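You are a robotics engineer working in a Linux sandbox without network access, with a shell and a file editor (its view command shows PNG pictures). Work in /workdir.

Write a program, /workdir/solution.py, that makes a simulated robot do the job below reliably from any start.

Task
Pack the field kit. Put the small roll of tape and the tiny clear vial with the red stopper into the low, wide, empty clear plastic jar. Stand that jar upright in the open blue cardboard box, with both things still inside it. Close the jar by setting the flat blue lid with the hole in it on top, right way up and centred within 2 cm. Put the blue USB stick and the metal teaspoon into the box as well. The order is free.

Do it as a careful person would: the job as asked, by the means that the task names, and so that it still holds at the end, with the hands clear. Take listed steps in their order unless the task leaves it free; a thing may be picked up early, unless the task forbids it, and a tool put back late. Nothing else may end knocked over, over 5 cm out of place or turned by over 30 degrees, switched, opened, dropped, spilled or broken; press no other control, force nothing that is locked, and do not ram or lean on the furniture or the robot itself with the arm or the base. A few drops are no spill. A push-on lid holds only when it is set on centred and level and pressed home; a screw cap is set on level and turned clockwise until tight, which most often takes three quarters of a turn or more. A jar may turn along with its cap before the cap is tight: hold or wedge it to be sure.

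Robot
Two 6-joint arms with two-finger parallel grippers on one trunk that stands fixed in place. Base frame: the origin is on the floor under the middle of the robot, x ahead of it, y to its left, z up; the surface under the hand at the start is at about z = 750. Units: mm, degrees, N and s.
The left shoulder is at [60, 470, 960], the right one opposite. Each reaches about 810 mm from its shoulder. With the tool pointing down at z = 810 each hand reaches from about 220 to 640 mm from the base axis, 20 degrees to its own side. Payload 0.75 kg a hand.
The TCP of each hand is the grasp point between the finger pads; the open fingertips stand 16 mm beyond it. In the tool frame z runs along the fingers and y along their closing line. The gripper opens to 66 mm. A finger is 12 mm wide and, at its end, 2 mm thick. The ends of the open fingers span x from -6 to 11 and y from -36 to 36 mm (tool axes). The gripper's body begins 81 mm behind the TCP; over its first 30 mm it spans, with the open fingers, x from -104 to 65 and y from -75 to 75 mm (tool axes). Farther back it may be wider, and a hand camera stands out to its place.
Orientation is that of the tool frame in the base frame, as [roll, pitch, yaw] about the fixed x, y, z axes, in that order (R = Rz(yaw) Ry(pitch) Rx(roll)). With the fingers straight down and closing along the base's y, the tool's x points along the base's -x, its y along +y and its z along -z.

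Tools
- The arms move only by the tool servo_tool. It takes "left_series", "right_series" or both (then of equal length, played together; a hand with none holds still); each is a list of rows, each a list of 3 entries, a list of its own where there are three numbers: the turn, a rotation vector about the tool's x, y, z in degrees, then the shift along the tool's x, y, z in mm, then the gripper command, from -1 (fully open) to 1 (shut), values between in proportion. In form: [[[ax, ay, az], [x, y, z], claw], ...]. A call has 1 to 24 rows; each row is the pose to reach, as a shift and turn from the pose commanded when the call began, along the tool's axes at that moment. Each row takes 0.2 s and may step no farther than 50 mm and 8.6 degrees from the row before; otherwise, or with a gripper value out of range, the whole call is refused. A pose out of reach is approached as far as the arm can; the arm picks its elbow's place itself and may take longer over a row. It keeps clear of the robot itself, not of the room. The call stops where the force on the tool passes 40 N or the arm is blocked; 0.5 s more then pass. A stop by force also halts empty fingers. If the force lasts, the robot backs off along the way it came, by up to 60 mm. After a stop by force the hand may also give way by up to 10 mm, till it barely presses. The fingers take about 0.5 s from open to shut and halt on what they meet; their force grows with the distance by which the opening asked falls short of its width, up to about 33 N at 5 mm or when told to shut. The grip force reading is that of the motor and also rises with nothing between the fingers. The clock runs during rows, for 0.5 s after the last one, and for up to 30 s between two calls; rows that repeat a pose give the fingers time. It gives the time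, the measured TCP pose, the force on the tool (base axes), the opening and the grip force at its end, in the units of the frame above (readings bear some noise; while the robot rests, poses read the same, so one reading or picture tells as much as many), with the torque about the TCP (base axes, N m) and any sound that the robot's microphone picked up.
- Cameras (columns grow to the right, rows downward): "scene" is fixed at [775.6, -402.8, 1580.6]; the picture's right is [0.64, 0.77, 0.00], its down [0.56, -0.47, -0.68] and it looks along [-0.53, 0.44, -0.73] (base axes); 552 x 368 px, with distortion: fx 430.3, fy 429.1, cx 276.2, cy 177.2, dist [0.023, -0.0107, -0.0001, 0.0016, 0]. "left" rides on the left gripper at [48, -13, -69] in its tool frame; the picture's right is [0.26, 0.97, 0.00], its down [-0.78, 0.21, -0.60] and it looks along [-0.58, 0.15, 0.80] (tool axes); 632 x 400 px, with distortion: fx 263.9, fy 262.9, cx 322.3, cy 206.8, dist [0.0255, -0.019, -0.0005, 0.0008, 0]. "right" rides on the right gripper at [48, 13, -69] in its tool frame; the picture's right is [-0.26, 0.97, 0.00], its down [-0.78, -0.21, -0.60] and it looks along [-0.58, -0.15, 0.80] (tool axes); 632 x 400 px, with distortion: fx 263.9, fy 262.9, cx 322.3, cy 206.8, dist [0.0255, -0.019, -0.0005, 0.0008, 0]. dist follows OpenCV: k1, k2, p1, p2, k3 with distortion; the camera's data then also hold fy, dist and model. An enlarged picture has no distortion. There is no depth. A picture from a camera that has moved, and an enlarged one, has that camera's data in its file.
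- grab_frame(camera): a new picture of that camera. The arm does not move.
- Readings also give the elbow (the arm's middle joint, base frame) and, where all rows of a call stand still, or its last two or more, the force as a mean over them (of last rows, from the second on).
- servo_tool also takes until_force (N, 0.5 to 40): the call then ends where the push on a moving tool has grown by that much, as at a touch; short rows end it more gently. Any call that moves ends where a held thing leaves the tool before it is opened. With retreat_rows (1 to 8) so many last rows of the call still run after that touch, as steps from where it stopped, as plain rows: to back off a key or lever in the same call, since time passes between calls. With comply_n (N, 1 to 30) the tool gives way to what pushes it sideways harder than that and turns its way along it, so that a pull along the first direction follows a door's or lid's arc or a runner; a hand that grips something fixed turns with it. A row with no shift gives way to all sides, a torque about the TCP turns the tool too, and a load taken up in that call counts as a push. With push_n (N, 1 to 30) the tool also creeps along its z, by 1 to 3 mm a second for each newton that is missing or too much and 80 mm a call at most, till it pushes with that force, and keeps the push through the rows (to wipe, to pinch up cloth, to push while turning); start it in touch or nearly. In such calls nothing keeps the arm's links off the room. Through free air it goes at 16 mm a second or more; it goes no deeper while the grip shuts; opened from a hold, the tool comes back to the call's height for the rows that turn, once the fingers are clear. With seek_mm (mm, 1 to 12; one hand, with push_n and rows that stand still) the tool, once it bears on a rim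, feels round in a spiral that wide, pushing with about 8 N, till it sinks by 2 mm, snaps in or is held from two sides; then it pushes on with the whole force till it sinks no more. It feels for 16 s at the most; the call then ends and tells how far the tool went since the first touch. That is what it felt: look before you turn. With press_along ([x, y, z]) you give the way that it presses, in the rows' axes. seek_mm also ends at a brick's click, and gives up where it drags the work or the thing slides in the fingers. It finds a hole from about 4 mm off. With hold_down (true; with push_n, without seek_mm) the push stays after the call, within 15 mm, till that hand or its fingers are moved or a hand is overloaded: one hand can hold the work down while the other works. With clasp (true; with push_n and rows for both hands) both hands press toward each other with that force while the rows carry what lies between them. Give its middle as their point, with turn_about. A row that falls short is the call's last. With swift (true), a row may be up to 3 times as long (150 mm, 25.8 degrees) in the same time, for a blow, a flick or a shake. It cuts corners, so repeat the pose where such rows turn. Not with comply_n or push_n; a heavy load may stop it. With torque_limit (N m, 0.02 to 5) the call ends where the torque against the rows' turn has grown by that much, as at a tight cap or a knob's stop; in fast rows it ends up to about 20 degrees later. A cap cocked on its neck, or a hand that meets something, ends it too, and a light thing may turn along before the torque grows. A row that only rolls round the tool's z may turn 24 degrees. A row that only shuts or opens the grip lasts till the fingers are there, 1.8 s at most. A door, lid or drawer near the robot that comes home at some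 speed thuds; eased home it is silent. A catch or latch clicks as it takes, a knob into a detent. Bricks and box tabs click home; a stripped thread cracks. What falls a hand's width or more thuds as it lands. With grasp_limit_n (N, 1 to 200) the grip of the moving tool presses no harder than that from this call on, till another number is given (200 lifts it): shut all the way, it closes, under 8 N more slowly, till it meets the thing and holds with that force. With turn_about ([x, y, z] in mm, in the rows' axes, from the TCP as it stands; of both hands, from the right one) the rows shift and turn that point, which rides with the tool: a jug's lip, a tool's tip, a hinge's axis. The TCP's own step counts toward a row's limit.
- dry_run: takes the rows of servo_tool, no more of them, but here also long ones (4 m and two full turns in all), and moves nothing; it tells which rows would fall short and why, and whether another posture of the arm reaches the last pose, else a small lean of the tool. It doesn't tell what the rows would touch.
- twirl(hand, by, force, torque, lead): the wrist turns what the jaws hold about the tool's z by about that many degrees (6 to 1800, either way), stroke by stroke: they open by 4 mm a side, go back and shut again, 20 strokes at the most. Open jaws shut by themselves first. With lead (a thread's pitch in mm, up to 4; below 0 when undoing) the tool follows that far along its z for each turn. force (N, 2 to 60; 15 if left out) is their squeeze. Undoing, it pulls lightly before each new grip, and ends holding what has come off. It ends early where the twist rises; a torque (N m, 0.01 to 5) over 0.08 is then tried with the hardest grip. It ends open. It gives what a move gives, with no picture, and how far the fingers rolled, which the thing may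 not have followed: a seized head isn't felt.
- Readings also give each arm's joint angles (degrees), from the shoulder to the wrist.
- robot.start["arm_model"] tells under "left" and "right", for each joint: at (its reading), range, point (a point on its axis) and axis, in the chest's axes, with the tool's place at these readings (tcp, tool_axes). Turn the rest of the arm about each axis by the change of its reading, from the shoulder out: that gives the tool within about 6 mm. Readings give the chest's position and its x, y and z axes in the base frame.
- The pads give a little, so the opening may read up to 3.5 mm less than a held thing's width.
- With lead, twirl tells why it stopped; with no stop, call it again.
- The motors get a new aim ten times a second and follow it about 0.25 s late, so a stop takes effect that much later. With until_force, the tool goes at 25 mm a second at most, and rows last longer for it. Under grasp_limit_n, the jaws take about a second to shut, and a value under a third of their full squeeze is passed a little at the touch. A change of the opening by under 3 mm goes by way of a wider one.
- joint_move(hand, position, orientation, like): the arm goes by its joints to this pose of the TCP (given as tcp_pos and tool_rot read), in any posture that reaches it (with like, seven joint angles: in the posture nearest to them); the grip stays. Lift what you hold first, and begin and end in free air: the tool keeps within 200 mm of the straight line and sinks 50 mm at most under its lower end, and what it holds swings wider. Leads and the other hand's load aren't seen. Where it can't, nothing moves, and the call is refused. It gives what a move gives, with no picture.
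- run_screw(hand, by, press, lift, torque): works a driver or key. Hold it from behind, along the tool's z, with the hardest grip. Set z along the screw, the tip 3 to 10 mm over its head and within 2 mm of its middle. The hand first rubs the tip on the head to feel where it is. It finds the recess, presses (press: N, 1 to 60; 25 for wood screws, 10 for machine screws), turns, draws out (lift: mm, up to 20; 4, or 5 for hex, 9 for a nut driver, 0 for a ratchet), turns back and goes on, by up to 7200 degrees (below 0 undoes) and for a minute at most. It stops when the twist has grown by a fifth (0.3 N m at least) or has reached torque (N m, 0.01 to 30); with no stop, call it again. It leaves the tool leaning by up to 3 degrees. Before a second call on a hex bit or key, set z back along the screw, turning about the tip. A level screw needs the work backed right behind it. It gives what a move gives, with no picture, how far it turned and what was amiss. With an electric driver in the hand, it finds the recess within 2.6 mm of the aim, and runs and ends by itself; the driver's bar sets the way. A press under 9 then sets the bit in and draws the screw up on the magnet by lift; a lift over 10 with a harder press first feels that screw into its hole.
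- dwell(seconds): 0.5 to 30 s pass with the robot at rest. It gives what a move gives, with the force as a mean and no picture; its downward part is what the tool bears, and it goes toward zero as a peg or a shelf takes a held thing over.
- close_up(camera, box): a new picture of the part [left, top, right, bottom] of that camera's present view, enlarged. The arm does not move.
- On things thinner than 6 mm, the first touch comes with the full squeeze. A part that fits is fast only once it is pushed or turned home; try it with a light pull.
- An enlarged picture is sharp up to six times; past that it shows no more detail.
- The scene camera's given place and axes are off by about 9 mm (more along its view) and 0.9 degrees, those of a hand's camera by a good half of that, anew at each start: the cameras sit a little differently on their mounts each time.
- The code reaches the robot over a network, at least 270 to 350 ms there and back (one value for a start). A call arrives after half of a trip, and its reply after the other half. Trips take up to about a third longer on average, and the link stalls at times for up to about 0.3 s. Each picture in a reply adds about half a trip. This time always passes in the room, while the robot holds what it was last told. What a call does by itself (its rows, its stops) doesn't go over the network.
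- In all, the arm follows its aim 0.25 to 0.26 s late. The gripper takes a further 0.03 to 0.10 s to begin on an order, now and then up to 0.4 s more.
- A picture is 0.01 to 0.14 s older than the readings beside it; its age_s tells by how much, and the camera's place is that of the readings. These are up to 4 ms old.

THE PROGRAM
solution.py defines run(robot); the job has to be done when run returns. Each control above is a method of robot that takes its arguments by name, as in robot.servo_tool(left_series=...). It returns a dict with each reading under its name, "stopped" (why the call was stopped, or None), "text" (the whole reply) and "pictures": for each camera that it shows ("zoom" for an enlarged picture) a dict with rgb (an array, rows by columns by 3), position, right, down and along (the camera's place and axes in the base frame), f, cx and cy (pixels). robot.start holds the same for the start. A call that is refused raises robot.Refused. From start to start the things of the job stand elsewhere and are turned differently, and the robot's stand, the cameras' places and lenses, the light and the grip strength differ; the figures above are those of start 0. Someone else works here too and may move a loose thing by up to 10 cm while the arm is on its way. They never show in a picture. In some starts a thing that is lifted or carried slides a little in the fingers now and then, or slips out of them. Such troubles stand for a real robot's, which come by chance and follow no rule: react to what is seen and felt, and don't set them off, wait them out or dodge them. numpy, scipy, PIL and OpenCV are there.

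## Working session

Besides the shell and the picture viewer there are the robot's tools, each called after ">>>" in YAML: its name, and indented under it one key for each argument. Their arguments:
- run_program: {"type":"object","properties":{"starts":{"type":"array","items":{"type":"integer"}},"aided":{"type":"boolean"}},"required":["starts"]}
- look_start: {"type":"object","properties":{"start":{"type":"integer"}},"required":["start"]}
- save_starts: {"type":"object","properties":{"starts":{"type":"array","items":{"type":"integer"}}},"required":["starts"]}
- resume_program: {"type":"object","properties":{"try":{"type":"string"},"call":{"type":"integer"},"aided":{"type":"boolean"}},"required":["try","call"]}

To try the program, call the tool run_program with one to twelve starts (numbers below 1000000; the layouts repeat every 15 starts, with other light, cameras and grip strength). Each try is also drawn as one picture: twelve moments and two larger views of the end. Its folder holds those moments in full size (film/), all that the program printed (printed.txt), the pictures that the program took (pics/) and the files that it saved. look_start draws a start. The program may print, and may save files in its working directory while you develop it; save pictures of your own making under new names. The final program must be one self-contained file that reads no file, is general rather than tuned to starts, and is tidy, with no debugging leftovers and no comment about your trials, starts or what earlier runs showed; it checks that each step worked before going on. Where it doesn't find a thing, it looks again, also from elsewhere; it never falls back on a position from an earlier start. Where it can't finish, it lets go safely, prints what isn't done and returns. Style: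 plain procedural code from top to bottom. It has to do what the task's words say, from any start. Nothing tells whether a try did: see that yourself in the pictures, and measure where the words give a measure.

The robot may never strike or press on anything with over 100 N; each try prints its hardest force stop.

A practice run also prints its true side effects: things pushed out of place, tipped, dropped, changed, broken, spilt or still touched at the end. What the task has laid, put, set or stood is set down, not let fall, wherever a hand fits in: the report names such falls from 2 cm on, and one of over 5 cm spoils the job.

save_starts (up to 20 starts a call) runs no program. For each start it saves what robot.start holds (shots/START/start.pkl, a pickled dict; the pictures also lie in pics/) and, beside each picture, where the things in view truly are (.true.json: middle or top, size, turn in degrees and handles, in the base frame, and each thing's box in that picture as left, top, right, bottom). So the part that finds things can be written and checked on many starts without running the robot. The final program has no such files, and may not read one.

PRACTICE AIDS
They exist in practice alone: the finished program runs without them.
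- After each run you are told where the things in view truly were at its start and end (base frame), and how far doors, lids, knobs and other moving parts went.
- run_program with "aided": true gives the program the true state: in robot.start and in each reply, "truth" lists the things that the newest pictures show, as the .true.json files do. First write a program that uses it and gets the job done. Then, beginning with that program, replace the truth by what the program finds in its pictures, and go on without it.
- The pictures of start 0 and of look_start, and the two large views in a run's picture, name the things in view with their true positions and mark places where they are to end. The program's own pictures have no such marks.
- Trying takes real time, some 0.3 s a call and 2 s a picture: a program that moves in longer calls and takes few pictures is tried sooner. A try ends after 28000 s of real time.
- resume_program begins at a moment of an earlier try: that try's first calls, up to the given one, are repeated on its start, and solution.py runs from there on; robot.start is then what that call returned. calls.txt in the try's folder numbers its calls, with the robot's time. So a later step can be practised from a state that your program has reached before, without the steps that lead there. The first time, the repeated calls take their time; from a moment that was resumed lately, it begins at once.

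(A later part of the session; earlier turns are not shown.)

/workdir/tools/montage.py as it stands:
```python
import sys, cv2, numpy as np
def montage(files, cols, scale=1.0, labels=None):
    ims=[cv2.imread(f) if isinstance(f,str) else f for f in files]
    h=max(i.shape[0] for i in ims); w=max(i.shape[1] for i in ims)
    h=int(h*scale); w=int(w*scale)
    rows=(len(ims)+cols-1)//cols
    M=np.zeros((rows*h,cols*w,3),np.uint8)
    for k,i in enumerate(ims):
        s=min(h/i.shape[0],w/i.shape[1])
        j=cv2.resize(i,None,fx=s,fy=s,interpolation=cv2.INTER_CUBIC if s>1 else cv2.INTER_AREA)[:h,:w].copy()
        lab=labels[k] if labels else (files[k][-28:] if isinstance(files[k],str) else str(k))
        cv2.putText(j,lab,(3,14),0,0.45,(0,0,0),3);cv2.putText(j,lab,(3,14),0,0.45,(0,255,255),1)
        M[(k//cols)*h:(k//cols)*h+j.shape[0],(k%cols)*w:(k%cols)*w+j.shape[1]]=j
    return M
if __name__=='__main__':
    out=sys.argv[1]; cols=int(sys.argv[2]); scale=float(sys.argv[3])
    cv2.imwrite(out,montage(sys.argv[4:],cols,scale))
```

```bash
cd /workdir && cat src/d_cal.py src/y_begin.py
```

```text
# ---------------------------------------------------------------- calibration on the cloth

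def cloth_levels(grey, seen):
    """The local brightness of the cloth's black and of its white, in a top view with 1 mm to the pixel."""
    patch = np.ones((25, 25), np.uint8)
    black = cv2.morphologyEx(np.where(seen, grey, 255).astype(np.float32), cv2.MORPH_OPEN, patch)
    return cv2.blur(black, (15, 15)), cv2.blur(cv2.morphologyEx(grey, cv2.MORPH_CLOSE, patch), (15, 15))


def cloth_triangles(rgb, seen, window):
    """The middles of the whole black triangles in a top view of the window."""
    grey = cv2.GaussianBlur(rgb.mean(2), (0, 0), 0.7)
    black, white = cloth_levels(grey, seen)
    dark = ((grey < 0.55 * black + 0.45 * white) | ~seen).astype(np.uint8)
    cores = cv2.erode(cv2.morphologyEx(dark, cv2.MORPH_OPEN, disc(7)), np.ones((3, 3), np.uint8))
    count, labels, stats, middles = cv2.connectedComponentsWithStats(cores, connectivity=4)
    coloured = cv2.blur(np.ptp(rgb, axis=2) / np.maximum(white, 20), (3, 3)) > 0.33
    foreign = cv2.dilate((coloured | ~seen).astype(np.uint8), np.ones((7, 7), np.uint8))
    whole = np.bincount(labels.ravel(), foreign.ravel(), count) == 0
    whole &= (stats[:, 4] > 170) & (stats[:, 4] < 420) & (stats[:, 2:4].max(1) < 33) & (stats[:, 2:4].min(1) > 14)
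    return middles[whole, ::-1] + [window[0], window[2]]


def triangles_under_hand(view):
    height = view["p"][2] - TABLE
    reach = min(450, 3 * height)
    window = (view["p"][0] - reach, view["p"][0] + reach, view["p"][1] - reach, view["p"][1] + reach)
    points = grid(window, TABLE)
    rgb, seen = sample([view], points)
    seen &= ((points - view["p"]) @ view["R"][:, 2]) ** 2 < 3 * height * view["K"][0, 0]
    return cloth_triangles(rgb * seen[..., None], seen, window)


def bend_onto(points, seed, tree):
    """Warps points onto the nearest ones of the tree by a homography that is grown outward from one seed."""
    origin = points[seed].copy()
    at = (points - origin) / 100
    spread = length(at) * 100
    for radius, gate in ((45, 10), (70, 8), (100, 7), (140, 6), (200, 5), (300, 4), (900, 3), (900, 2), (900, 1.5)):
        gap, nearest = tree.query(at * 100 + origin)
        weight = (spread < radius) * (gap < 1.5 * gate) / np.hypot(1, 3 * gap / gate)
        x, y, one, zero = at[:, 0], at[:, 1], np.ones(len(at)), np.zeros(len(at))
        A = np.stack([np.stack([x, y, one, zero, zero, zero, -x * x, -x * y], 1),
                      np.stack([zero, zero, zero, x, y, one, -x * y, -y * y], 1)], 1) * weight[:, None, None]
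        b = ((tree.data[nearest] - origin) / 100 - at) * weight[:, None]
        A = A.reshape(-1, 8)
        h = np.linalg.solve(A.T @ A + np.diag([1, 1, 0.1, 1, 1, 0.1, 4, 4]) * 0.02, A.T @ b.ravel())
        warped = np.c_[at, one] @ (np.eye(3) + np.append(h, 0).reshape(3, 3)).T
        at = warped[:, :2] / warped[:, 2:]
    return tree.query(at * 100 + origin)


def match_cloth(view):
    """Pairs the triangles in a hand's view with those of the map. The cloth's waves tell the right pairing."""
    points = triangles_under_hand(view)
    if len(points) < 15:
        return None
    p, R = scene_camera(scene["error"])
    tree = cKDTree(on_level(p, scene["triangles"] @ R.T, TABLE)[:, :2])
    mapped = tree.query(points)[0] < 22
    company = mapped * ((length(points[:, None] - points) < 70) & mapped).sum(1)
    seed = np.argmax(company / (1 + length(points - view["p"][:2]) / (view["p"][2] - TABLE)))
    trials = [bend_onto(points + tree.data[k] - points[seed], seed, tree)
              for k in tree.query_ball_point(points[seed], 65)]
    scores = np.array([np.exp(-0.5 * (gap / 0.5) ** 2).sum() for gap, _ in trials] + [0, 0])
    if scores.max() < max(12, 1.35 * np.sort(scores)[-2]):
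        return None
    gap, nearest = trials[np.argmax(scores)]
    good = gap < 1.2
    rays = (np.c_[points[good], np.full(good.sum(), TABLE)] - view["p"]) @ view["R"]
    return {"hand": view["camera"], "q": view["q"], "rays": rays, "scene_rays": scene["triangles"][nearest[good]]}


def fingertips_in_camera(hand, views):
    """Where the middle between the open fingertips lies in the camera's axes, from their outline in the views."""
    whites = [view["rgb"].mean(2) / np.percentile(view["rgb"].mean(2), 85) for view in views]
    backdrop = cv2.GaussianBlur(np.minimum(np.max(whites, 0), 0.8).astype(np.float32), (0, 0), 0.8)
    corners = np.array([[-3.8, 2], [-1.7, 16], [8, 16], [12.9, 2]])
    rim, outward = [], []
    for a, b in zip(corners, corners[1:]):
        normal = np.array([a[1] - b[1], 0, b[0] - a[0]]) / length(b - a)
        for x, z in np.linspace(a, b, 12)[1:-1]:
            rim += [[x, -33, z], [x, 33, z]]
            outward += [normal, normal]
    rim, outward = np.array(rim), np.array(outward)
    error, (p, R) = arms[hand]["error"], arms[hand]["mount"]
    lens = dict(views[0], p=p + error[11:14], R=from_vector(error[14:17]) @ R)
    for step in (1.0, 0.25):
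        shifts = np.stack(np.meshgrid(*[np.arange(-8, 9) * step] * 3), -1).reshape(-1, 1, 3)
        contrast = 0
        for sign in (1, -1):
            uv = project(lens, rim - shifts + sign * (0.3 + step) * outward).astype(np.float32)
            contrast = contrast + sign * cv2.remap(backdrop, uv[..., 0], uv[..., 1], cv2.INTER_LINEAR).mean(1)
        lens["p"] = lens["p"] + shifts[np.argmax(contrast), 0]
    return (TIP - lens["p"]) @ lens["R"] if contrast.max() > 0.2 else None


def split_errors(errors):
    return {"scene": errors[:6], "left": errors[6:23], "right": errors[23:]}


def cloth_misfit(errors, pair):
    """How far apart, on the table, a hand's camera and the scene camera put the same triangles."""
    p, R = hand_camera(pair["hand"], pair["q"], errors[pair["hand"]])
    scene_p, scene_R = scene_camera(errors["scene"])
    return (on_level(p, pair["rays"] @ R.T, TABLE) - on_level(scene_p, pair["scene_rays"] @ scene_R.T, TABLE))[:, :2]


def fit_calibration():
    """Fits the errors of both arms and all cameras to the paired triangles and the fingertips seen so far."""
    usual = np.array([8, 8, 8, 0.7, 0.7, 0.7] + [1, 1, 1, 2.5, 2.5, 2.5, 1, 1, 1, 0.3, 0.3, 4, 4, 4, 0.3, 0.3, 0.3] * 2)

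    def residuals(vector):
        errors = split_errors(vector)
        parts = [vector / usual / 3]
        for pair in scene["pairs"]:
            nearness = np.minimum(1, (pair["rays"][:, 2:] / 250) ** -2)
            parts.append((2 * nearness * cloth_misfit(errors, pair)).ravel())
        for hand, arm in arms.items():
            if arm["tips"] is not None:
                (p, R), error = arm["mount"], errors[hand]
                parts += [p + error[11:14] + from_vector(error[14:17]) @ R @ arm["tips"] - TIP] * 8
        return np.concatenate(parts)

    start = np.r_[scene["error"], arms["left"]["error"], arms["right"]["error"]]
    errors = split_errors(least_squares(residuals, start, loss="soft_l1", x_scale=usual, max_nfev=40).x)
    scene["error"], arms["left"]["error"], arms["right"]["error"] = errors["scene"], errors["left"], errors["right"]
    scene["view"]["p"], scene["view"]["R"] = scene_camera(scene["error"])
    misfits = [np.median(length(cloth_misfit(errors, pair))) for pair in scene["pairs"]]
    if misfits and max(misfits) > 2:
        del scene["pairs"][int(np.argmax(misfits))]
        fit_calibration()


def map_cloth(robot):
    """Keeps the scene camera's rays to the cloth's triangles."""
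    window = (130, 900, -750, 800)
    middles = cloth_triangles(*sample(scene_tiles(robot), grid(window, TABLE)), window)
    scene["triangles"] = (np.c_[middles, np.full(len(middles), TABLE)] - scene["p"]) @ scene["R"]


def calibrate(robot, hand):
    """Looks at the cloth from varied postures, and from spare ones too where few of the pictures can be paired."""
    postures = [(290, 330, 900, 0, 0), (280, 330, 860, 0, -70), (330, 220, 860, 0, 70), (330, 110, 880, 15, -20),
                (340, -10, 890, 25, 140), (460, 200, 880, 10, 155), (420, 260, 900, -15, -140),
                (330, 300, 930, -15, -30), (380, 120, 920, 5, -110), (300, 180, 930, 0, 20), (420, 330, 900, 0, -90)]
    views, paired = [], 0
    for x, y, z, lean, spin in postures:
        p = np.array([x, y * SIDE[hand], z], float)
        travel(robot, hand, p, pointing(bearing(p - shoulder(hand)), lean, spin * SIDE[hand]))
        views.append(photo(robot, hand))
        pair = match_cloth(views[-1])
        if pair:
            scene["pairs"].append(pair)
            paired += 1
        if paired >= 6 and len(views) >= 7:
            break
    fit_calibration()
    arms[hand]["tips"] = fingertips_in_camera(hand, views)
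    fit_calibration()
    return sum(pair["hand"] == hand for pair in scene["pairs"]) >= 3


def begin(robot):
    """Takes in the start, parks both arms and maps the cloth."""
    view = as_given(robot.start["pictures"]["scene"])
    scene.update(view=view, p=view["p"], R=view["R"], error=np.zeros(6), pairs=[])
    for hand in SIDE:
        lag = np.array([[-0.17, 0.1, -0.17, -0.1, -0.25, -0.2], [0.17, 2.2, 0.8, 0.1, 0.35, 0.2]])
        arms[hand] = {"error": np.zeros(17), "tips": None, "lag": lag, "claw": -1.0}
    note(robot.start)
    for hand, arm in arms.items():
        view, (p, R) = as_given(robot.start["pictures"][hand]), arm["read"]
        arm["mount"] = (view["p"] - p) @ R, R.T @ view["R"]
    for hand in SIDE:
        go_by_joints(robot, hand, *parking_pose(hand))
    note(robot.dwell(seconds=1.0))
    map_cloth(robot)
```

```bash
cd /workdir && cat src/f_find.py
```

```text
# ---------------------------------------------------------------- finding things in the pictures

# Hue, its tolerance, and the least saturation.
COLOURS = {"box": (203, 9, 0.4), "lid": (222, 10, 0.4), "stick": (226, 13, 0.3), "tape": (188, 18, 0.22),
           "vial": (357, 16, 0.42), "mat": (172, 22, 0.15)}
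CLOTH_STEPS = (0, 31), (29, 16), (29, -16)


def whitened(view):
    """A view with the cloth's white at one and with no value where the hand's own fingers are."""
    rgb = view["rgb"].astype(np.float32) / scene["casts"][view["camera"]]
    rgb /= np.percentile(rgb.mean(2), 92)
    if view["camera"] != "scene":
        p, R = true_tool(view["camera"], view["q"], arms[view["camera"]]["error"])
        points = hand_points(view["width"])
        for side in (1, -1):
            rays = (p + points[(points[:, 1] * side >= 0) & (points[:, 2] > -54)] @ R.T - view["p"]) @ view["R"]
            uv = (rays / np.maximum(rays[:, 2:], 5)) @ view["K"][:2].T
            cv2.fillConvexPoly(rgb, cv2.convexHull(uv.astype(np.int32)), [np.nan] * 3)
    return dict(view, rgb=rgb)


def colour_cast(picture):
    pixels = picture["rgb"].reshape(-1, 3).astype(np.float32)
    white = np.median(pixels[pixels.min(1) > np.percentile(pixels.min(1), 85)], 0)
    return white / white.mean()


def top_view(views, window, z):
    rgb, seen = sample(views, grid(window, z))
    seen &= ~np.isnan(rgb[..., 0])
    return np.nan_to_num(rgb) * seen[..., None], seen


def colour_map(views, window, levels, name):
    """From 0 to 1, how far all levels show a thing's colour; no value where one of them is hidden."""
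    hue, tolerance, least = COLOURS[name]
    layers = []
    for z in levels:
        rgb, seen = top_view(views, window, z)
        h, s, v = cv2.split(cv2.cvtColor(cv2.GaussianBlur(rgb, (0, 0), 0.6), cv2.COLOR_RGB2HSV))
        likeness = np.clip(2 - np.abs(wrap(h - hue)) / tolerance, 0, 1) * np.clip((s * v / (v + 0.03) / least - 0.6) * 2, 0, 1)
        layers.append(np.where(seen, likeness, np.nan))
    return np.min(layers, 0)


def edge_map(views, window, z):
    """Edges as complex numbers: their clearness, at twice the angle of their normal."""
    rgb, seen = top_view(views, window, z)
    tone = cv2.GaussianBlur(np.log(rgb + 0.15), (0, 0), 0.5)
    tone = 3 * tone - 2 * tone.mean(2, keepdims=True)
    slope = cv2.Sobel(tone, cv2.CV_32F, 0, 1, scale=0.125) + 1j * cv2.Sobel(tone, cv2.CV_32F, 1, 0, scale=0.125)
    square, energy = (slope ** 2).mean(2), (np.abs(slope) ** 2).mean(2)
    scale = 0.75 * cv2.GaussianBlur(energy, (0, 0), 0.7) + 0.25 * cv2.GaussianBlur(energy, (0, 0), 2.5) + 0.015 ** 2
    square = cv2.GaussianBlur(square.real, (0, 0), 0.7) + 1j * cv2.GaussianBlur(square.imag, (0, 0), 0.7)
    return np.where(cv2.erode(seen.astype(np.uint8), disc(5)), square / scale, np.nan)


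def tone_map(views, window, z):
    """Brightness as a share of the white nearby."""
    rgb, seen = top_view(views, window, z)
    grey = cv2.GaussianBlur(rgb.mean(2), (0, 0), 0.6)
    white = cv2.blur(cv2.morphologyEx(grey, cv2.MORPH_CLOSE, np.ones((35, 35), np.uint8)), (15, 15))
    return np.where(cv2.erode(seen.astype(np.uint8), disc(5)), grey / np.maximum(white, 0.3), np.nan)


def oddness_map(tone):
    """From 0 to 1, where the tone is unlike that one step of the cloth's pattern away, on most sides."""
    low, high = cv2.erode(np.nan_to_num(tone, nan=9), disc(5)), cv2.dilate(np.nan_to_num(tone), disc(5))
    low, high = (np.pad(np.where(np.isnan(tone), np.nan, bound), 32, constant_values=np.nan) for bound in (low, high))
    rows, columns = tone.shape
    parts = [np.s_[32 + way * x:32 + way * x + rows, 32 + way * y:32 + way * y + columns]
             for x, y in CLOTH_STEPS for way in (1, -1)]
    odd = np.sort([np.maximum(tone - high[part], low[part] - tone) for part in parts], 0)
    return np.clip((np.where(np.isnan(odd[4]), odd[1], odd[2]) - 0.04) * 8, 0, 1)


def foreign_map(views, window, z):
    """One where there is neither the cloth nor the white floor of the box."""
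    rgb, seen = top_view(views, window, z)
    rgb = cv2.blur(rgb, (3, 3))
    plain = np.ptp(rgb, axis=2) < 0.04 + 0.25 * rgb.max(2)
    near_white = cv2.dilate(cv2.erode((plain & (rgb.min(2) > 0.35)).astype(np.uint8), disc(5)), disc(29))
    return np.where(seen, 1.0 - near_white * plain, np.nan)


def outline(middle, half_length, half_width, radius):
    """Points along a rounded rectangle, as complex numbers, and their outward normals."""
    points, normals = [], []
    for k in range(4):
        way, (reach, half) = 1j ** k, (half_width, half_length) if k % 2 else (half_length, half_width)
        along = np.arange(-half + 1, half, 2)
        count = int(radius) if half_length < 10 or half_width else 0
        arc = np.exp(0.5j * np.pi * (np.arange(count) + 0.5) / max(count, 1))
        points += [way * (reach + radius + 1j * along), way * (reach + 1j * half + radius * arc)]
        normals += [np.full(len(along), way), way * arc]
    return middle + np.concatenate(points), np.concatenate(normals)


def edge_cue(edges, shape, weight):
    points, normals = outline(*shape)
    return edges, points, weight * normals ** 2 / len(points)


def area_cue(likeness, shape, inward, outward, weight):
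    """Likeness is wanted at these distances inside of the outline, and not wanted at those outside."""
    points, normals = outline(*shape)
    offsets = np.array([-d for d in inward] + list(outward))
    shares = np.array([1 / len(inward)] * len(inward) + [-1 / max(len(outward), 1)] * len(outward))
    return likeness, (points + offsets[:, None] * normals).ravel(), np.repeat(weight * shares / len(points), len(points))


def cues(name, views, window, floor):
    """Two groups of marks that together tell a thing standing on the level floor: maps, points and weights."""
    def edges(height):
        return edge_map(views, window, floor + height)

    def colour(*heights):
        return colour_map(views, window, floor + np.array(heights), name)

    if name == "box":
        return [[edge_cue(edges(52), (0, 99, 59, 0), 1)], [area_cue(colour(2, 50), (0, 100, 60, 0), [1], [2, 5], 1)]]
    if name == "jar":
        blue = area_cue(colour_map(views, window, [floor + 50], "lid"), (0, 0, 0, 35.5), [5], [], -0.7)
        rim = edges(50)
        return [[edge_cue(rim, (0, 0, 0, 35.5), 1), blue],
                [edge_cue(rim, (0, 0, 0, 35.5), 0.4), edge_cue(edges(2), (0, 0, 0, 33), 0.8)]]
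    if name == "lid":
        blue = colour(2, 6)
        return [[edge_cue(edges(6), (0, 0, 0, 37.5), 0.5), edge_cue(edges(15), (0, 0, 0, 15), 0.5)],
                [area_cue(blue, (0, 0, 0, 38), [1, 2], [1, 3], 0.7), area_cue(blue, (0, 0, 0, 28), [0], [-24], 0.3)]]
    if name == "tape":
        top = edges(18)
        return [[edge_cue(top, (0, 0, 0, 21.5), 0.6), edge_cue(top, (0, 0, 0, 12.5), 0.4)],
                [area_cue(colour(17), (0, 0, 0, 21.5), [2, 4.5, 7], [], 0.3), edge_cue(top, (0, 0, 0, 12.5), 0.3),
                 area_cue(colour(2, 17), (0, 0, 0, 21.5), [2], [2, 5], 0.4)]]
    if name == "stick":
        top, body = edges(7), (-6, 20, 6, 3)
        return [[area_cue(colour(3, 8), body, [1, 2.5], [1.5, 4], 1)],
                [edge_cue(top, body, 0.6), edge_cue(top, (23, 6, 6, 0), 0.4)]]
    if name == "vial":
        return [[area_cue(colour(4.5), (21, 1, 1.5, 3), [1, 2.5], [3, 6], 1)], [edge_cue(edges(4.5), (-4, 17, 0, 4), 1)]]
    shape, tone = (47.5, 8.5, 0, 14), tone_map(views, window, floor + 10)
    grey, foreign = np.clip(np.minimum(tone - 0.2, 0.85 - tone) * 8, 0, 1), foreign_map(views, window, floor + 7)
    bowl = [edge_cue(edges(10), shape, 0.7), area_cue(oddness_map(tone), shape, [2, 6], [6], 0.4),
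            area_cue(grey, shape, [2, 5, 8], [6], 0.5), area_cue(foreign, shape, [3, -5], [], -0.5)]
    handle = [area_cue(foreign, (-22, 44, 0, 3.5), [2, -8], [], -0.6)]
    for height, shape in (3, (-50, 16, 0, 4.5)), (7, (-18, 16, 0, 3.5)), (10, (10, 12, 0, 2.5)):
        odd = oddness_map(tone_map(views, window, floor + height))
        handle += [edge_cue(edges(height), shape, 0.25), area_cue(odd, shape, [2], [5], 0.25)]
    return [bowl, handle]


def turned(points, weights, spin):
    """Marks turned by a complex number. The weights of edges turn along, by twice the angle."""
    return points * spin, weights * spin ** 2 if np.iscomplexobj(weights) else weights


def both(scores):
    return np.sqrt(np.maximum(scores[0], 0) * np.maximum(scores[1], 0))


def rough_score(planes, points, weights):
    """The score of one set of marks at every place of a map with 2 mm to the pixel."""
    size = int(np.abs(points).max() / 2) + 1
    kernel, cells = np.zeros((2 * size + 1, 2 * size + 1), complex), np.round(points / 2) + size * (1 + 1j)
    np.add.at(kernel, (cells.real.astype(int), cells.imag.astype(int)), weights)
    return sum(cv2.filter2D(planes[..., k], -1, part, borderType=cv2.BORDER_CONSTANT)
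               for k, part in enumerate((kernel.real, kernel.imag)) if part.any())


def rough_matches(groups, yaws, count):
    """The best few poses on a grid of 2 mm: the place in the maps, as a complex number, and the turn."""
    groups = [[(cv2.GaussianBlur(np.nan_to_num(planes), (0, 0), 0.8)[::2, ::2], points, weights)
               for planes, points, weights in group] for group in groups]
    best = best_yaw = 0
    for yaw in yaws:
        spin = np.exp(1j * np.radians(yaw))
        score = both([sum(rough_score(planes, *turned(points, weights, spin)) for planes, points, weights in group)
                      for group in groups])
        best, best_yaw = np.maximum(best, score), np.where(score > best, yaw, best_yaw)
    rows, columns = np.nonzero(best == cv2.dilate(best, disc(7)))
    order = np.argsort(-best[rows, columns])[:count]
    return [(2 * (rows[k] + 1j * columns[k]), best_yaw[rows[k], columns[k]]) for k in order]


def fine_score(group, places, yaws):
    """The score of a group of marks at each pose, and the share of the marks that is in view."""
    total, in_view = 0, []
    for planes, points, weights in group:
        points, weights = turned(points, weights, np.exp(1j * np.radians(yaws))[:, None])
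        at = (places[:, None] + points).astype(np.complex64)
        values = cv2.remap(planes, at.imag, at.real, cv2.INTER_LINEAR, borderValue=[np.nan] * 2) @ [1, 1j]
        total = total + np.nansum((values * np.conj(weights)).real, 1)
        in_view.append(1 - np.isnan(values).mean(1))
    return total, np.mean(in_view, 0)


def fine_match(groups, place, yaw, yaw_step):
    moves = np.stack(np.meshgrid(*[[0, -1, 1]] * 3), -1).reshape(-1, 3)
    for step in (1.5, 1, 1, 0.5, 0.5, 0.25):
        places, yaws = place + step * (moves[:, 0] + 1j * moves[:, 1]), yaw + step * yaw_step / 3 * moves[:, 2]
        scores, in_view = np.swapaxes([fine_score(group, places, yaws) for group in groups], 0, 1)
        k = np.argmax(both(scores))
        place, yaw = places[k], yaws[k]
    return both(scores / np.maximum(in_view, 0.6) ** 0.7)[k], place, yaw


def matches(name, views, window, floor):
    """The poses at which a thing best fits the views within a window, the best one first."""
    groups = [[(np.dstack([image.real, image.imag]).astype(np.float32), points, weights)
               for image, points, weights in group] for group in cues(name, views, window, floor)]
    yaw_step = {"box": 3, "spoon": 5, "stick": 10, "vial": 8}.get(name, 360)
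    found = []
    for place, yaw in rough_matches(groups, np.arange(0, 180 if name == "box" else 360, yaw_step), 8):
        score, place, yaw = fine_match(groups, place, yaw, yaw_step % 360)
        found.append({"score": score, "at": np.array([window[0] + place.real, window[2] + place.imag, floor]), "yaw": yaw})
    return sorted(found, key=lambda match: -match["score"])
```

```bash
cd /workdir && cat src/g_plan.py src/h_steps.py tools/exp5.py tools/dbg_tail.py tools/lib.py
```

```text
# ---------------------------------------------------------------- choosing grips and places

def hand_points(opening):
    """Points on the outside of the fingers and of the gripper's body, in the tool frame."""
    points = [[x, y, -81] for x in (-104, -60, -20, 25, 65) for y in (-75, -25, 25, 75)]
    points += [[50, y, -55] for y in (-20, 20)]
    for back in (0, 7, 14, 21, 28, 35, 42, 50, 60, 75):
        thick = min(27, 2 + 0.45 * back + min(2, back / 5))
        section = (-1.7 - 0.15 * back, 0), (8 + 0.33 * back, 0), (-1.7 - 0.45 * back, thick), (8 + 0.2 * back, thick)
        points += [[x, side * (opening / 2 + y), 16 - back] for x, y in section for side in (1, -1)]
    return np.array(points)


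def in_frame_of(thing, points):
    return (points - thing["at"]) @ turn(2, thing["yaw"])


def outside_by(part, local):
    """How far points, given in a thing's frame, lie outside of the outline of one of its parts."""
    x, y = np.abs(local[..., 0] - part[0]) - part[1], np.abs(local[..., 1]) - part[2]
    return np.hypot(np.maximum(x, 0), np.maximum(y, 0)) + np.minimum(np.maximum(x, y), 0) - part[3]


def containers_around(point):
    return [name for name in WALL
            if name in things and outside_by(SHAPES[name][0], in_frame_of(things[name], point)) < 0]


def clearance(points, obstacles, hollow, radius=0.0):
    """The gap between each point and the obstacles or the robot's base. Hollow ones are taken from within."""
    gap = np.maximum(points[..., 0] - 155, points[..., 2] - 838)
    for name, thing in obstacles.items():
        local = in_frame_of(thing, points)
        for part in SHAPES[name]:
            aside = -outside_by(part, local) - WALL[name] if name in hollow else outside_by(part, local)
            aside, above = aside - radius, local[..., 2] - part[4]
            gap = np.minimum(gap, np.where((aside > 0) & (above > 0), np.hypot(aside, above), np.maximum(aside, above)))
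    return gap


def tightness(gap):
    return np.maximum(10 - gap, 0) ** 2 / 4


def footprint(name, ats, yaws):
    """Discs that cover a thing's underside at these poses: their middles and their radii."""
    discs = np.array([[x, 0, 0, radius] for middle, half, _, radius, _ in SHAPES[name]
                      for x in np.linspace(middle - half, middle + half, int(half / 4) + 1)])
    return ats[:, None] + discs[:, :3] @ np.swapaxes(turn(2, yaws), 1, 2), discs[:, 3]


def neighbours(name, point):
    return {other: thing for other, thing in things.items() if other != name and length(thing["at"] - point) < 260}


def present_poses(name):
    """The poses that describe a thing where it lies, any turn for a round one, with a cost of nought."""
    yaws = things[name]["yaw"] + (np.arange(0, 360, 10) if SHAPES[name][0][1] == 0 else np.zeros(1))
    return np.tile(things[name]["at"], (len(yaws), 1)), yaws, np.zeros(len(yaws))


def goal_poses(name):
    """Poses in which a thing may be let go, with a cost for each."""
    home = things[HOME[name]]
    if name == "lid":
        xs, ys, floor, drops = [0], [0], 49, [0]
    elif HOME[name] == "jar":
        xs = ys = range(-10, 11, 4)
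        floor, drops = (20, [0]) if name == "vial" and is_packed("tape") else (2, [0, 4, 8, 12])
    else:
        xs, ys, floor, drops = range(-68, 69, 8), range(-36, 37, 6), 2, [0] if name == "jar" else [0, 14]
    x, y, drop, yaws = (v.ravel() for v in np.meshgrid(xs, ys, drops, home["yaw"] + np.arange(0, 360, 12)))
    ats = home["at"] + np.c_[x, y, floor + drop] @ turn(2, home["yaw"]).T
    cost = drop * 0.7
    if name != "lid":
        middles, radii = footprint(name, ats, yaws)
        obstacles = {"jar": home} if HOME[name] == "jar" else neighbours(name, home["at"])
        if HOME[name] == "box" and name != "jar" and not is_packed("jar"):
            places, _, costs = goal_poses("jar")
            obstacles["jar"] = {"at": places[np.argmin(costs)], "yaw": 0.0}
        cost = cost + tightness(clearance(middles, obstacles, [HOME[name]], radii).min(1))
    if name == "jar":
        reach = length(ats - shoulder("left"))
        cost = cost + (136 - np.abs(x) * 2 - np.abs(y)) / 2 + (reach - reach.min()) / 10
    if name == "vial" and floor > 2:
        cost = cost + length((ats - things["tape"]["at"])[:, :2]) / 4
    good = cost < cost.min() + 20
    return ats[good], yaws[good], cost[good]


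def relay_poses(name):
    """Free poses on the table that both arms reach, with a cost for each."""
    x, y, yaws = (v.ravel() for v in np.meshgrid(range(260, 420, 15), range(-120, 121, 15), range(0, 360, 30)))
    ats = np.c_[x, y, np.full(len(x), TABLE)]
    middles, radii = footprint(name, ats, yaws)
    cost = tightness(clearance(middles, neighbours(name, ats.mean(0)), [], radii + 20).min(1))
    cost += np.maximum(length(ats - shoulder("left")), length(ats - shoulder("right"))) / 4
    good = cost < cost.min() + 10
    return ats[good], yaws[good], cost[good] - cost.min()


def grips(name):
    """Tool poses in a thing's frame, either way round and leaning about the closing line, with a cost for each."""
    point, depth = GRIPS[name][:2]
    for lean in range(-40, 41, 5):
        for heading in (0, 180):
            R = pointing(heading, lean)
            tip = point + R[:, 2] * (depth - 4.9 * abs(R[0, 2])) / -R[2, 2]
            yield (tip - R @ TIP, R), lean ** 2 / (60 if lean > 0 else 100)


def holding(grip, at, yaw):
    """The tool pose for a thing that is at a pose and in a grip."""
    return at + turn(2, yaw) @ grip[0], turn(2, yaw) @ grip[1]


def carrying(grip, at, yaw):
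    """The tool pose for the same, with the thing lifted clear of all others."""
    return holding(grip, at * [1, 1, 0] + CARRY * UP, yaw)


def best_poses(name, hand, grip, poses, opening):
    """The few of a thing's poses (cost, place, turn) in which a hand best holds it with a grip."""
    ats, yaws, cost = poses
    ps, Rs = holding(grip, ats, yaws)
    q = joints_for(hand, ps, Rs)
    fine = within_reach(q) & within_reach(joints_for(hand, *carrying(grip, ats, yaws)))
    q, site = q[fine], ats.mean(0)
    points = ps[fine, None] + hand_points(opening) @ np.swapaxes(Rs[fine], 1, 2)
    gap = clearance(points, neighbours(name, site), containers_around(site)).min(1)
    strain = np.maximum(0, [50 - q[:, 2], 30 - q[:, 4], np.abs(q[:, 3]) - 50, np.abs(q[:, 5]) - 150]) ** 2 / 40
    cost = cost[fine] + tightness(gap) + strain.sum(0) + np.abs(q[:, 5] - arms[hand]["q"][5]) / 100
    return [(cost[k], ats[fine][k], yaws[fine][k]) for k in np.argsort(cost)[:6]]


def can_carry(hand, grip, start, end):
    q = joints_for(hand, *carrying(grip, *start[1:]))
    return within_reach(straight_path(hand, q, *carrying(grip, *end[1:]), 35)).all()


def plan(name, goals):
    """The cheapest way to take a thing to one of the goal poses: cost, hand, grip, start and end. Or None."""
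    options = []
    for hand in SIDE:
        for grip, cost in grips(name):
            starts = best_poses(name, hand, grip, present_poses(name), GRIPS[name][3])
            ends = best_poses(name, hand, grip, goals, GRIPS[name][2] + 4) if starts else []
            options += [(cost + start[0] + end[0], hand, grip, start, end) for start in starts for end in ends]
    options.sort(key=lambda option: option[0])
    return next((option for option in options[:300] if can_carry(*option[1:])), None)


def is_packed(name):
    return name in things and things[name].get("packed", False)


# ---------------------------------------------------------------- picking up and setting down

def park(robot, hand):
    if length(where(hand)[0] - parking_pose(hand)[0]) > 60:
        travel(robot, hand, *parking_pose(hand))


def lower(robot, hand, p, R):
    """Goes straight down to a pose, taking fresh aim just above it. True if it gets there."""
    above = p + UP * (where(hand)[0][2] - p[2])
    move(robot, hand, above, R, within=1.5)
    move(robot, hand, p + 10 * UP, R, speed=12, within=1.0)
    return move(robot, hand, p, R, speed=5, touching=True)


def put(robot, name):
    goals = goal_poses(name)
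    option = plan(name, goals)
    relay = option is None or option[0] > 90
    if relay:
        goals = relay_poses(name)
        option = plan(name, goals)
    cost, hand, grip, start, end = option
    print(name, hand, 'relay' if relay else '', 'cost %.0f lean %.0f' % (cost, np.degrees(np.arcsin(-grip[1][2, 0]))), start[1], end[1])
    for other in SIDE:
        if other != hand:
            park(robot, other)
    travel(robot, hand, *carrying(grip, *start[1:]))
    set_fingers(robot, hand, 66, grasp_limit_n=20)
    note_state(robot, hand, name, grip, 'hover')
    if length(things[name]["at"] - start[1]) > 10:
        return False
    at, yaw = things[name]["at"], start[2] if SHAPES[name][0][1] == 0 else things[name]["yaw"]
    set_fingers(robot, hand, GRIPS[name][3])
    miss = lower(robot, hand, *holding(grip, at, yaw))
    note_state(robot, hand, name, grip, 'down %.1f' % miss)
    set_fingers(robot, hand, 0)
    note_state(robot, hand, name, grip, 'shut')
    move(robot, hand, *carrying(grip, at, yaw), speed=15)
    note_state(robot, hand, name, grip, 'lifted')
    move(robot, hand, *carrying(grip, *end[1:]), speed=25)
    note_state(robot, hand, name, grip, 'carried')
    miss = lower(robot, hand, *holding(grip, *end[1:]))
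    note_state(robot, hand, name, grip, 'lowered %.1f' % miss)
    set_fingers(robot, hand, arms[hand]["width"] + (12 if name in ("jar", "lid") else 6))
    note_state(robot, hand, name, grip, 'open')
    move(robot, hand, *carrying(grip, *end[1:]), speed=12)
    set_fingers(robot, hand, 66)
    note_state(robot, hand, name, grip, 'left')
    print('   goal', end[1], 'is', things[name]["at"])
    things[name]["packed"] = not relay and length((things[name]["at"] - end[1])[:2]) < 25
    return things[name]["packed"]


NAMES={'open kit box':'box','collecting jar':'jar','tape roll':'tape','jar lid':'lid','usb stick':'stick','teaspoon':'spoon','small vial':'vial'}
def from_truth():
    for n,m in NAMES.items():
        if n in _TRUTH:
            t=_TRUTH[n]; at=np.array(t['centre'][:2]+[t['foot_top_z'][0]],float); yaw=t['yaw']
            if m=='vial' and 'vial stopper' in _TRUTH:
                d=np.array(_TRUTH['vial stopper']['centre'])-t['centre']; yaw=bearing(d); at[:2]+=4*d[:2]/length(d[:2])
            things.setdefault(m,{}).update(at=at,yaw=yaw,tilt=t['tilt'])
def note_state(robot,hand,name,grip,tag):
    before={n:t['at'] for n,t in things.items()}
    v=photo(robot,hand); _VIEWS[-1]['tag']=(name,tag,grip)
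    if tag in ('hover','lifted','carried','left'):
        p,R=where(hand); u,w=project(scene['view'],p+R@TIP-(0 if tag=='lifted' else 50)*UP)
        u=np.clip(u,70,482); w=np.clip(w,47,321)
        enlarged(robot,'scene',[u-69,w-46,u+69,w+46]); _VIEWS[-1]['tag']=(name,tag,grip)
    from_truth()
    for x in _VIEWS[-2:]:
        if x.get('tag',(0,0))[1]==tag: x['truth']=_copy.deepcopy(_TRUTH)
    p,R=where(hand); Rz=R@grip[1].T; exp=p-Rz@grip[0]
    off=(things[name]['at']-exp)@Rz
    print('  ',tag,'w%.1f'%arms[hand]['width'],off,'t%d'%things[name]['tilt'],*['MOVED %s %s'%(n,t['at']-before[n]) for n,t in things.items() if n!=name and n in before and length(t['at']-before[n])>1.5])
def run(robot):
    begin(robot)
    for hand in ('right','left'):
        calibrate(robot,hand); park(robot,hand)
    scene_tiles(robot); from_truth()
    if 'vial' not in things: things['vial']={'at':things['jar']['at']+[-80,-32,0],'yaw':90.}
    for name in HOME:
        for _ in range(3):
            if put(robot,name): break
    for hand in SIDE: park(robot,hand)
    scene_tiles(robot)

# ================= development only =================
import pickle as _pickle, time as _time, copy as _copy
_LOG=[]; _VIEWS=[]; _TRUTH={}; _ROBOT=[None]
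def _wrap_views():
    global corrected
    inner=corrected
    def logged(camera,picture):
        v=inner(camera,picture)
        import inspect
        st=[f.function for f in inspect.stack()[1:7]]
        _VIEWS.append(dict(v,n=len(_VIEWS),stack=st,truth=_copy.deepcopy(_TRUTH),tools={h:(where(h),arms[h]['width']) for h in arms},things=_copy.deepcopy(things),time=_TRUTH.get('_t')))
        return v
    corrected=logged
class _Spy:
    def __init__(s,r): s.r=r; s.start=r.start; s.Refused=r.Refused; s.calls=0; s._t(r.start)
    def _t(s,rep):
        if 'time_s' in rep: _TRUTH['_t']=rep['time_s']
        for t in rep.get('truth',[]) or []: _TRUTH[t['name']]=dict(t,at=s.calls)
    def __getattr__(s,n):
        f=getattr(s.r,n)
        def g(**kw):
            rep=f(**kw); s.calls+=1; s._t(rep)
            if rep.get('stopped'): print('   !! stopped',s.calls,n,rep['stopped'])
            for k in rep:
                if 'sound' in k or 'short' in k or 'hear' in k: print('   !!',s.calls,k,rep[k])
            _LOG.append((n,{k:v for k,v in kw.items() if 'series' not in k},rep.get('text')))
            return rep
        return g
_run=run
def run(robot):
    np.set_printoptions(precision=1,suppress=True,linewidth=200,floatmode='fixed')
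    _wrap_views(); spy=_Spy(robot); _ROBOT[0]=spy
    try: _run(spy)
    finally:
        for v in _VIEWS: v['rgb']=cv2.imencode('.png',v['rgb'])[1]
        _pickle.dump(dict(views=_VIEWS,log=_LOG,arms=arms,scene=scene,things=things),open('log.pkl','wb'))
import glob,pickle,json,sys,os
sys.path.insert(0,'/workdir/tools')
from montage import montage
for f in sorted(glob.glob('/workdir/src/[a-y]_*.py')): exec(compile(open(f).read(),f,'exec'))
np.set_printoptions(precision=1,suppress=True,linewidth=200,floatmode='fixed')
def load(run):
    d=pickle.load(open(glob.glob(f'/workdir/runs/{run}/log.pkl')[0],'rb'))
    for v in d['views']: v['rgb']=cv2.imdecode(v['rgb'],1)
    arms.clear(); arms.update(d['arms']); scene.clear(); scene.update(d['scene']); things.clear(); things.update(d['things'])
    return d
def recal(v):
    if v['camera']=='scene': v['p'],v['R']=scene_camera(scene['error'])
    else: v['p'],v['R']=hand_camera(v['camera'],v['q'],arms[v['camera']]['error'])
    return v
def show(name,im): cv2.imwrite(f'/workdir/view/{name}.png',np.clip(im,0,255).astype(np.uint8)[:,:,::-1])
def tile(ims,cols,scale=1.0,labels=None): return montage([np.ascontiguousarray(np.clip(i,0,255).astype(np.uint8)) for i in ims],cols,scale,labels)
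```

View /workdir/start0/pics/000_scene.png

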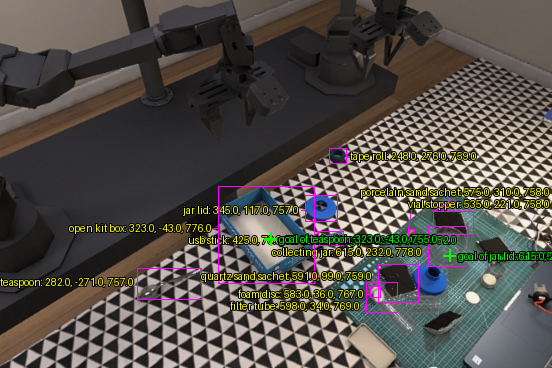

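```bash
cd /workdir && ls runs runs/005* | head -60; cat tools/bench.py tools/bench2.py tools/t14.py tools/t10.py tools/t13.py tools/montage.py; cat start0/pics/000_scene.json; cat shots/0/pics/000_scene.true.json | head -150
```

```text
runs:
002_start0
003_start0
003_start8
004_start0
004_start3
005_start0
005_start5
006_start16
006_start17
006_start19
006_start21
006_start22
006_start24
006_start25
006_start26
006_start27
006_start28

runs/005_start0:
calls.txt
film
film.png
log.pkl
pics
printed.txt
solution.py

runs/005_start5:
calls.txt
film
film.png
log.pkl
pics
printed.txt
solution.py
from lib import *
import time
NAMES={'box':'open kit box','jar':'collecting jar','tape':'tape roll','lid':'jar lid','stick':'usb stick','spoon':'teaspoon','vial':'small vial'}
def true_pose(truth,name):
    t=truth.get(NAMES[name])
    if name=='vial' and not t and 'vial stopper' in truth:
        return np.array(truth['vial stopper']['centre'])-[0,21,5],90.
    if not t: return None
    at=np.array(t['centre'][:2]+[t['foot_top_z'][0]],float); yaw=t['yaw']
    if name=='vial':
        yaw=90.
        if 'vial stopper' in truth and truth['vial stopper']['at']==t['at']: yaw=bearing(np.array(truth['vial stopper']['centre'])-t['centre'])
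        at[:2]+=4*np.array([np.cos(np.radians(yaw)),np.sin(np.radians(yaw))])
    if name=='spoon': at[2]=round(t['centre'][2]-7)
    return at,yaw
def prep(run):
    d=load(run)
    if 'casts' not in scene:
        scene['casts']={}
        for c in ('scene','left','right'):
            vs=[v for v in d['views'] if v['camera']==c]
            scene['casts'][c]=colour_cast(scene['view'] if c=='scene' else vs[0])
    for v in d['views']:
        recal(v)
        if v['camera']!='scene': v.setdefault('width',v['tools'][v['camera']][1])
    return d
def first_truth(d):
    T={}
    for v in d['views'][::-1]:
        if 'tag' not in v and not ({'put','look'}&set(v['stack'])) and v['n']<30: T.update(v['truth'])
    return T
def report(name,ms,tp,tol=22):
    good=[m for m in ms if length((m['at']-tp[0])[:2])<tol]; bad=[m for m in ms if length((m['at']-tp[0])[:2])>=tol]
    s='%s '%name
    if good:
        g=good[0]; dy=wrap(g['yaw']-tp[1]) if name in('stick','spoon','vial') else (wrap(2*(g['yaw']-tp[1]))/2 if name=='box' else 0)
        s+='%.2f(%.0f,%.0f%s)'%(g['score'],*(g['at']-tp[0])[:2],',%.0f'%dy if dy else '')
    else: s+='MISS'
    s+='/%.2f'%(bad[0]['score'] if bad else 0)
    if bad and (not good or bad[0]['score']>good[0]['score']): s+='!!'
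    return s
RUNS=sorted(f.split('/')[-1] for f in glob.glob('../runs/00[456]_*') if '004_start0' not in f)
if __name__=='__main__':
    names=sys.argv[1].split(',') if len(sys.argv)>1 else list(NAMES)
    for run in RUNS:
        d=prep(run); T=first_truth(d); t0=time.time()
        tiles=[whitened(v) for v in d['views'] if v['camera']=='scene' and 'map_cloth' in v['stack']]
        out=[]
        for name in names:
            tp=true_pose(T,name)
            if tp: out.append(report(name,matches(name,tiles,(120,760,-500,520),tp[0][2]),tp))
        print(run[4:],' '.join(out),'%.0fs'%(time.time()-t0),flush=True)
from bench import *
def vis(v,p):
    uv=project(v,p); return in_picture(v,uv,25) and not np.isnan(v['rgb'][int(uv[1]),int(uv[0]),0]) and length(p-v['p'])<330
names=sys.argv[1].split(',')
for name in names:
  out=[]
  for run in (sys.argv[2].split(',') if len(sys.argv)>2 else RUNS):
    d=prep(run); T=first_truth(d); out.append('|'+run[9:])
    for v in d['views']:
        if v['camera']=='scene': continue
        tag=v.get('tag')
        if tag and tag[1] not in('hover','carried','left'): continue
        tp=true_pose(v['truth'] if tag else T,name)
        if not tp: continue
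        w=whitened(v); at=tp[0]
        if not vis(w,at+UP*SHAPES[name][0][4]): continue
        r=130 if name in('box','spoon') else 100
        ms=matches(name,[w],(at[0]-r,at[0]+r,at[1]-r,at[1]+r),at[2])
        out.append(('%d%s:'%(v['n'],tag[0][:2]+tag[1][0] if tag else ''))+report(name,ms,tp).split()[1])
  print(name,' '.join(out),flush=True)
from lib import *
ims=[];labs=[]
for run in sys.argv[1].split(','):
  d=load(run)
  for v in d['views']:
    if 'tag' in v and v['tag'][0] in sys.argv[2].split(',') and v['tag'][1].split()[0] in sys.argv[3].split(',') and (len(sys.argv)<5 or (v['camera']=='scene')==(sys.argv[4]=='scene')):
        ims.append(v['rgb']); labs.append('%d %s %s'%(v['n'],*v['tag'][:2]))
show('a',tile(ims[:12],3,0.85,labs))
from lib import *
import time
d=load('004_start0')
for h in arms: arms[h]['error']=np.zeros(17)
NAMES={'open kit box':'box','collecting jar':'jar','tape roll':'tape','jar lid':'lid','usb stick':'stick','teaspoon':'spoon','small vial':'vial'}
def layout(s):
    T={}
    for f in glob.glob(f'../shots/{s}/pics/*.true.json'):
        for t in json.load(open(f))['things']: T[t['name']]=t
    things.clear()
    for n,m in NAMES.items():
        if n in T: t=T[n]; things[m]={'at':np.array(t['centre'][:2]+[t['foot_top_z'][0]]),'yaw':t['yaw']}
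    things['vial']={'at':things['jar']['at']+[-80,-32,0],'yaw':90.}
if __name__=='__main__':
  for s in range(15):
    layout(s); out=[]
    for name in ['spoon','stick','jar','tape','vial','lid']:
        t0=time.time(); o=plan(name,['left','right'])
        if not o: out.append(name+' NONE'); continue
        cost,hand,grip,start,end=o
        Rz=end[2]@grip[1].T; at=end[1]-Rz@grip[0]
        pts=end[1]+hand_points(GRIPS[name][2]+4)@end[2].T
        gap=clearance(pts,neighbours(name,at),containers_around(at)).min()
        things[name]={'at':at,'yaw':bearing(Rz[:,0]),'packed':True}
        loc=in_frame_of(things[HOME[name]],at)
        out.append('%s %s l%d c%.0f+%.0f g%.0f %s %.1fs'%(name,hand[0],round(np.degrees(np.arcsin(-grip[1][2,0]))),start[0],end[0],gap,loc.round().astype(int).tolist(),time.time()-t0))
        if name=='tape': things[name]['at'][2]=754
    print(s,' | '.join(out))
from lib import *
d=load(sys.argv[1])
NAMES={'open kit box':'box','collecting jar':'jar','tape roll':'tape','jar lid':'lid','usb stick':'stick','teaspoon':'spoon','small vial':'vial'}
def outl(name,t):
    out=[]
    at=np.array(t['centre'][:2]+[t['foot_top_z'][0]])
    for x,a,b,r,h in SHAPES[name]:
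        an=np.radians(np.arange(0,360,10)+5); c,s=np.cos(an),np.sin(an)
        P=np.c_[x+a*np.sign(c)+r*c,b*np.sign(s)+r*s,np.full(36,h)]
        out.append(at+P@turn(2,t['yaw']+(90 if name=='vial' and t['yaw']==0 else 0)).T)
    return out
ims=[];labs=[]
for v in d['views']:
    if 'tag' in v and v['tag'][0] in sys.argv[2].split(',') and v['tag'][1].split()[0] in sys.argv[3].split(','):
        im=v['rgb'].copy()
        for n,m in NAMES.items():
            if n in v['truth']:
                for P in outl(m,v['truth'][n]):
                    for u in project(v,P):
                        if abs(u).max()<3000: cv2.circle(im,(int(u[0]+.5),int(u[1]+.5)),1,(255,0,0),-1)
        for h,((p,R),w) in v['tools'].items():
            for u in project(v,p+np.array([[x,s*w/2,16] for x in (-1.7,8) for s in (1,-1)])@R.T):
                if abs(u).max()<3000: cv2.circle(im,(int(u[0]+.5),int(u[1]+.5)),2,(0,255,0),-1)
        ims.append(im); labs.append('%d %s %s'%(v['n'],*v['tag'][:2]))
show('a',tile(ims[:12],3,0.9,labs))
import sys, cv2, numpy as np
def montage(files, cols, scale=1.0, labels=None):
    ims=[cv2.imread(f) if isinstance(f,str) else f for f in files]
    h=max(i.shape[0] for i in ims); w=max(i.shape[1] for i in ims)
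    h=int(h*scale); w=int(w*scale)
    rows=(len(ims)+cols-1)//cols
    M=np.zeros((rows*h,cols*w,3),np.uint8)
    for k,i in enumerate(ims):
        s=min(h/i.shape[0],w/i.shape[1])
        j=cv2.resize(i,None,fx=s,fy=s,interpolation=cv2.INTER_CUBIC if s>1 else cv2.INTER_AREA)[:h,:w].copy()
        lab=labels[k] if labels else (files[k][-28:] if isinstance(files[k],str) else str(k))
        cv2.putText(j,lab,(3,14),0,0.45,(0,0,0),3);cv2.putText(j,lab,(3,14),0,0.45,(0,255,255),1)
        M[(k//cols)*h:(k//cols)*h+j.shape[0],(k%cols)*w:(k%cols)*w+j.shape[1]]=j
    return M
if __name__=='__main__':
    out=sys.argv[1]; cols=int(sys.argv[2]); scale=float(sys.argv[3])
    cv2.imwrite(out,montage(sys.argv[4:],cols,scale))
{"position": [775.6, -402.8, 1580.6], "right": [0.6408, 0.7677, 0.0], "down": [0.56, -0.4674, -0.684], "along": [-0.5251, 0.4383, -0.7295], "f": 430.3, "cx": 276.2, "cy": 177.2, "fy": 429.1, "dist": [0.023, -0.0107, -0.0001, 0.0016, 0], "model": "radial", "age_s": 0.119}{"time_s": 0.0, "things": [{"name": "tape roll", "centre": [248.0, 276.0, 759.0], "size": [43.0, 43.0, 18.0], "yaw": 101.0, "tilt": 0, "foot_top_z": [750.0, 768.0], "box": [329, 148, 346, 163]}, {"name": "collecting jar", "centre": [615.0, 232.0, 778.0], "size": [72.0, 72.0, 50.0], "yaw": -90.0, "tilt": 0, "foot_top_z": [753.0, 803.0], "box": [428, 226, 467, 266]}, {"name": "small vial", "centre": [535.0, 196.0, 757.0], "size": [8.0, 8.0, 42.0], "yaw": 0.0, "tilt": 89, "foot_top_z": [753.0, 762.0]}, {"name": "kit box inside", "top": [323.0, -43.0, 752.0], "size": [188.0, 108.0], "yaw": 174.0}, {"name": "jar lid", "centre": [345.0, 117.0, 757.0], "size": [76.0, 76.0, 15.0], "yaw": -82.0, "tilt": 0, "foot_top_z": [750.0, 765.0], "box": [305, 195, 337, 221]}, {"name": "usb stick", "centre": [425.0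, 70.0, 754.0], "size": [58.0, 18.0, 9.0], "yaw": -107.0, "tilt": 0, "foot_top_z": [750.0, 759.0], "box": [318, 231, 343, 245]}, {"name": "open kit box", "centre": [323.0, -43.0, 776.0], "size": [200.0, 120.0, 52.0], "yaw": 174.0, "tilt": 0, "foot_top_z": [750.0, 802.0], "box": [218, 186, 314, 283]}, {"name": "teaspoon", "centre": [282.0, -271.0, 757.0], "size": [140.0, 29.0, 14.0], "yaw": -101.0, "tilt": 0, "foot_top_z": [750.0, 764.0], "handles": [[285.0, -252.0, 757.0]], "box": [137, 268, 201, 299]}, {"name": "vial stopper", "centre": [535.0, 221.0, 758.0], "size": [9.0, 9.0, 8.0], "yaw": 0.0, "tilt": 90, "foot_top_z": [753.0, 762.0], "box": [408, 229, 414, 234]}, {"name": "porcelain sand sachet", "centre": [575.0, 310.0, 758.0], "corners": [[613.0, 316.0, 756.0], [570.0, 349.0, 756.0], [534.0, 309.0, 757.0], [575.0, 269.0, 756.0]], "top_z": 765.0, "box": [433, 211, 473, 234]}, {"name": "foam disc", "centre": [583.0, 36.0, 767.0], "size": [26.0, 25.0, 4.0], "yaw": 83.0, "tilt": 74, "foot_top_z": [755.0, 780.0], "box": [370, 286, 380, 297]}, {"name": "filter tube", "centre": [598.0, 34.0, 769.0], "size": [33.0, 33.0, 59.0], "yaw": 83.0, "tilt": 90, "foot_top_z": [750.0, 788.0], "box": [366, 282, 397, 312]}, {"name": "quartz sand sachet", "centre": [591.0, 99.0, 759.0], "corners": [[628.0, 101.0, 756.0], [583.0, 137.0, 757.0], [558.0, 85.0, 756.0], [600.0, 58.0, 756.0]], "top_z": 767.0, "box": [378, 264, 418, 302]}]}
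```

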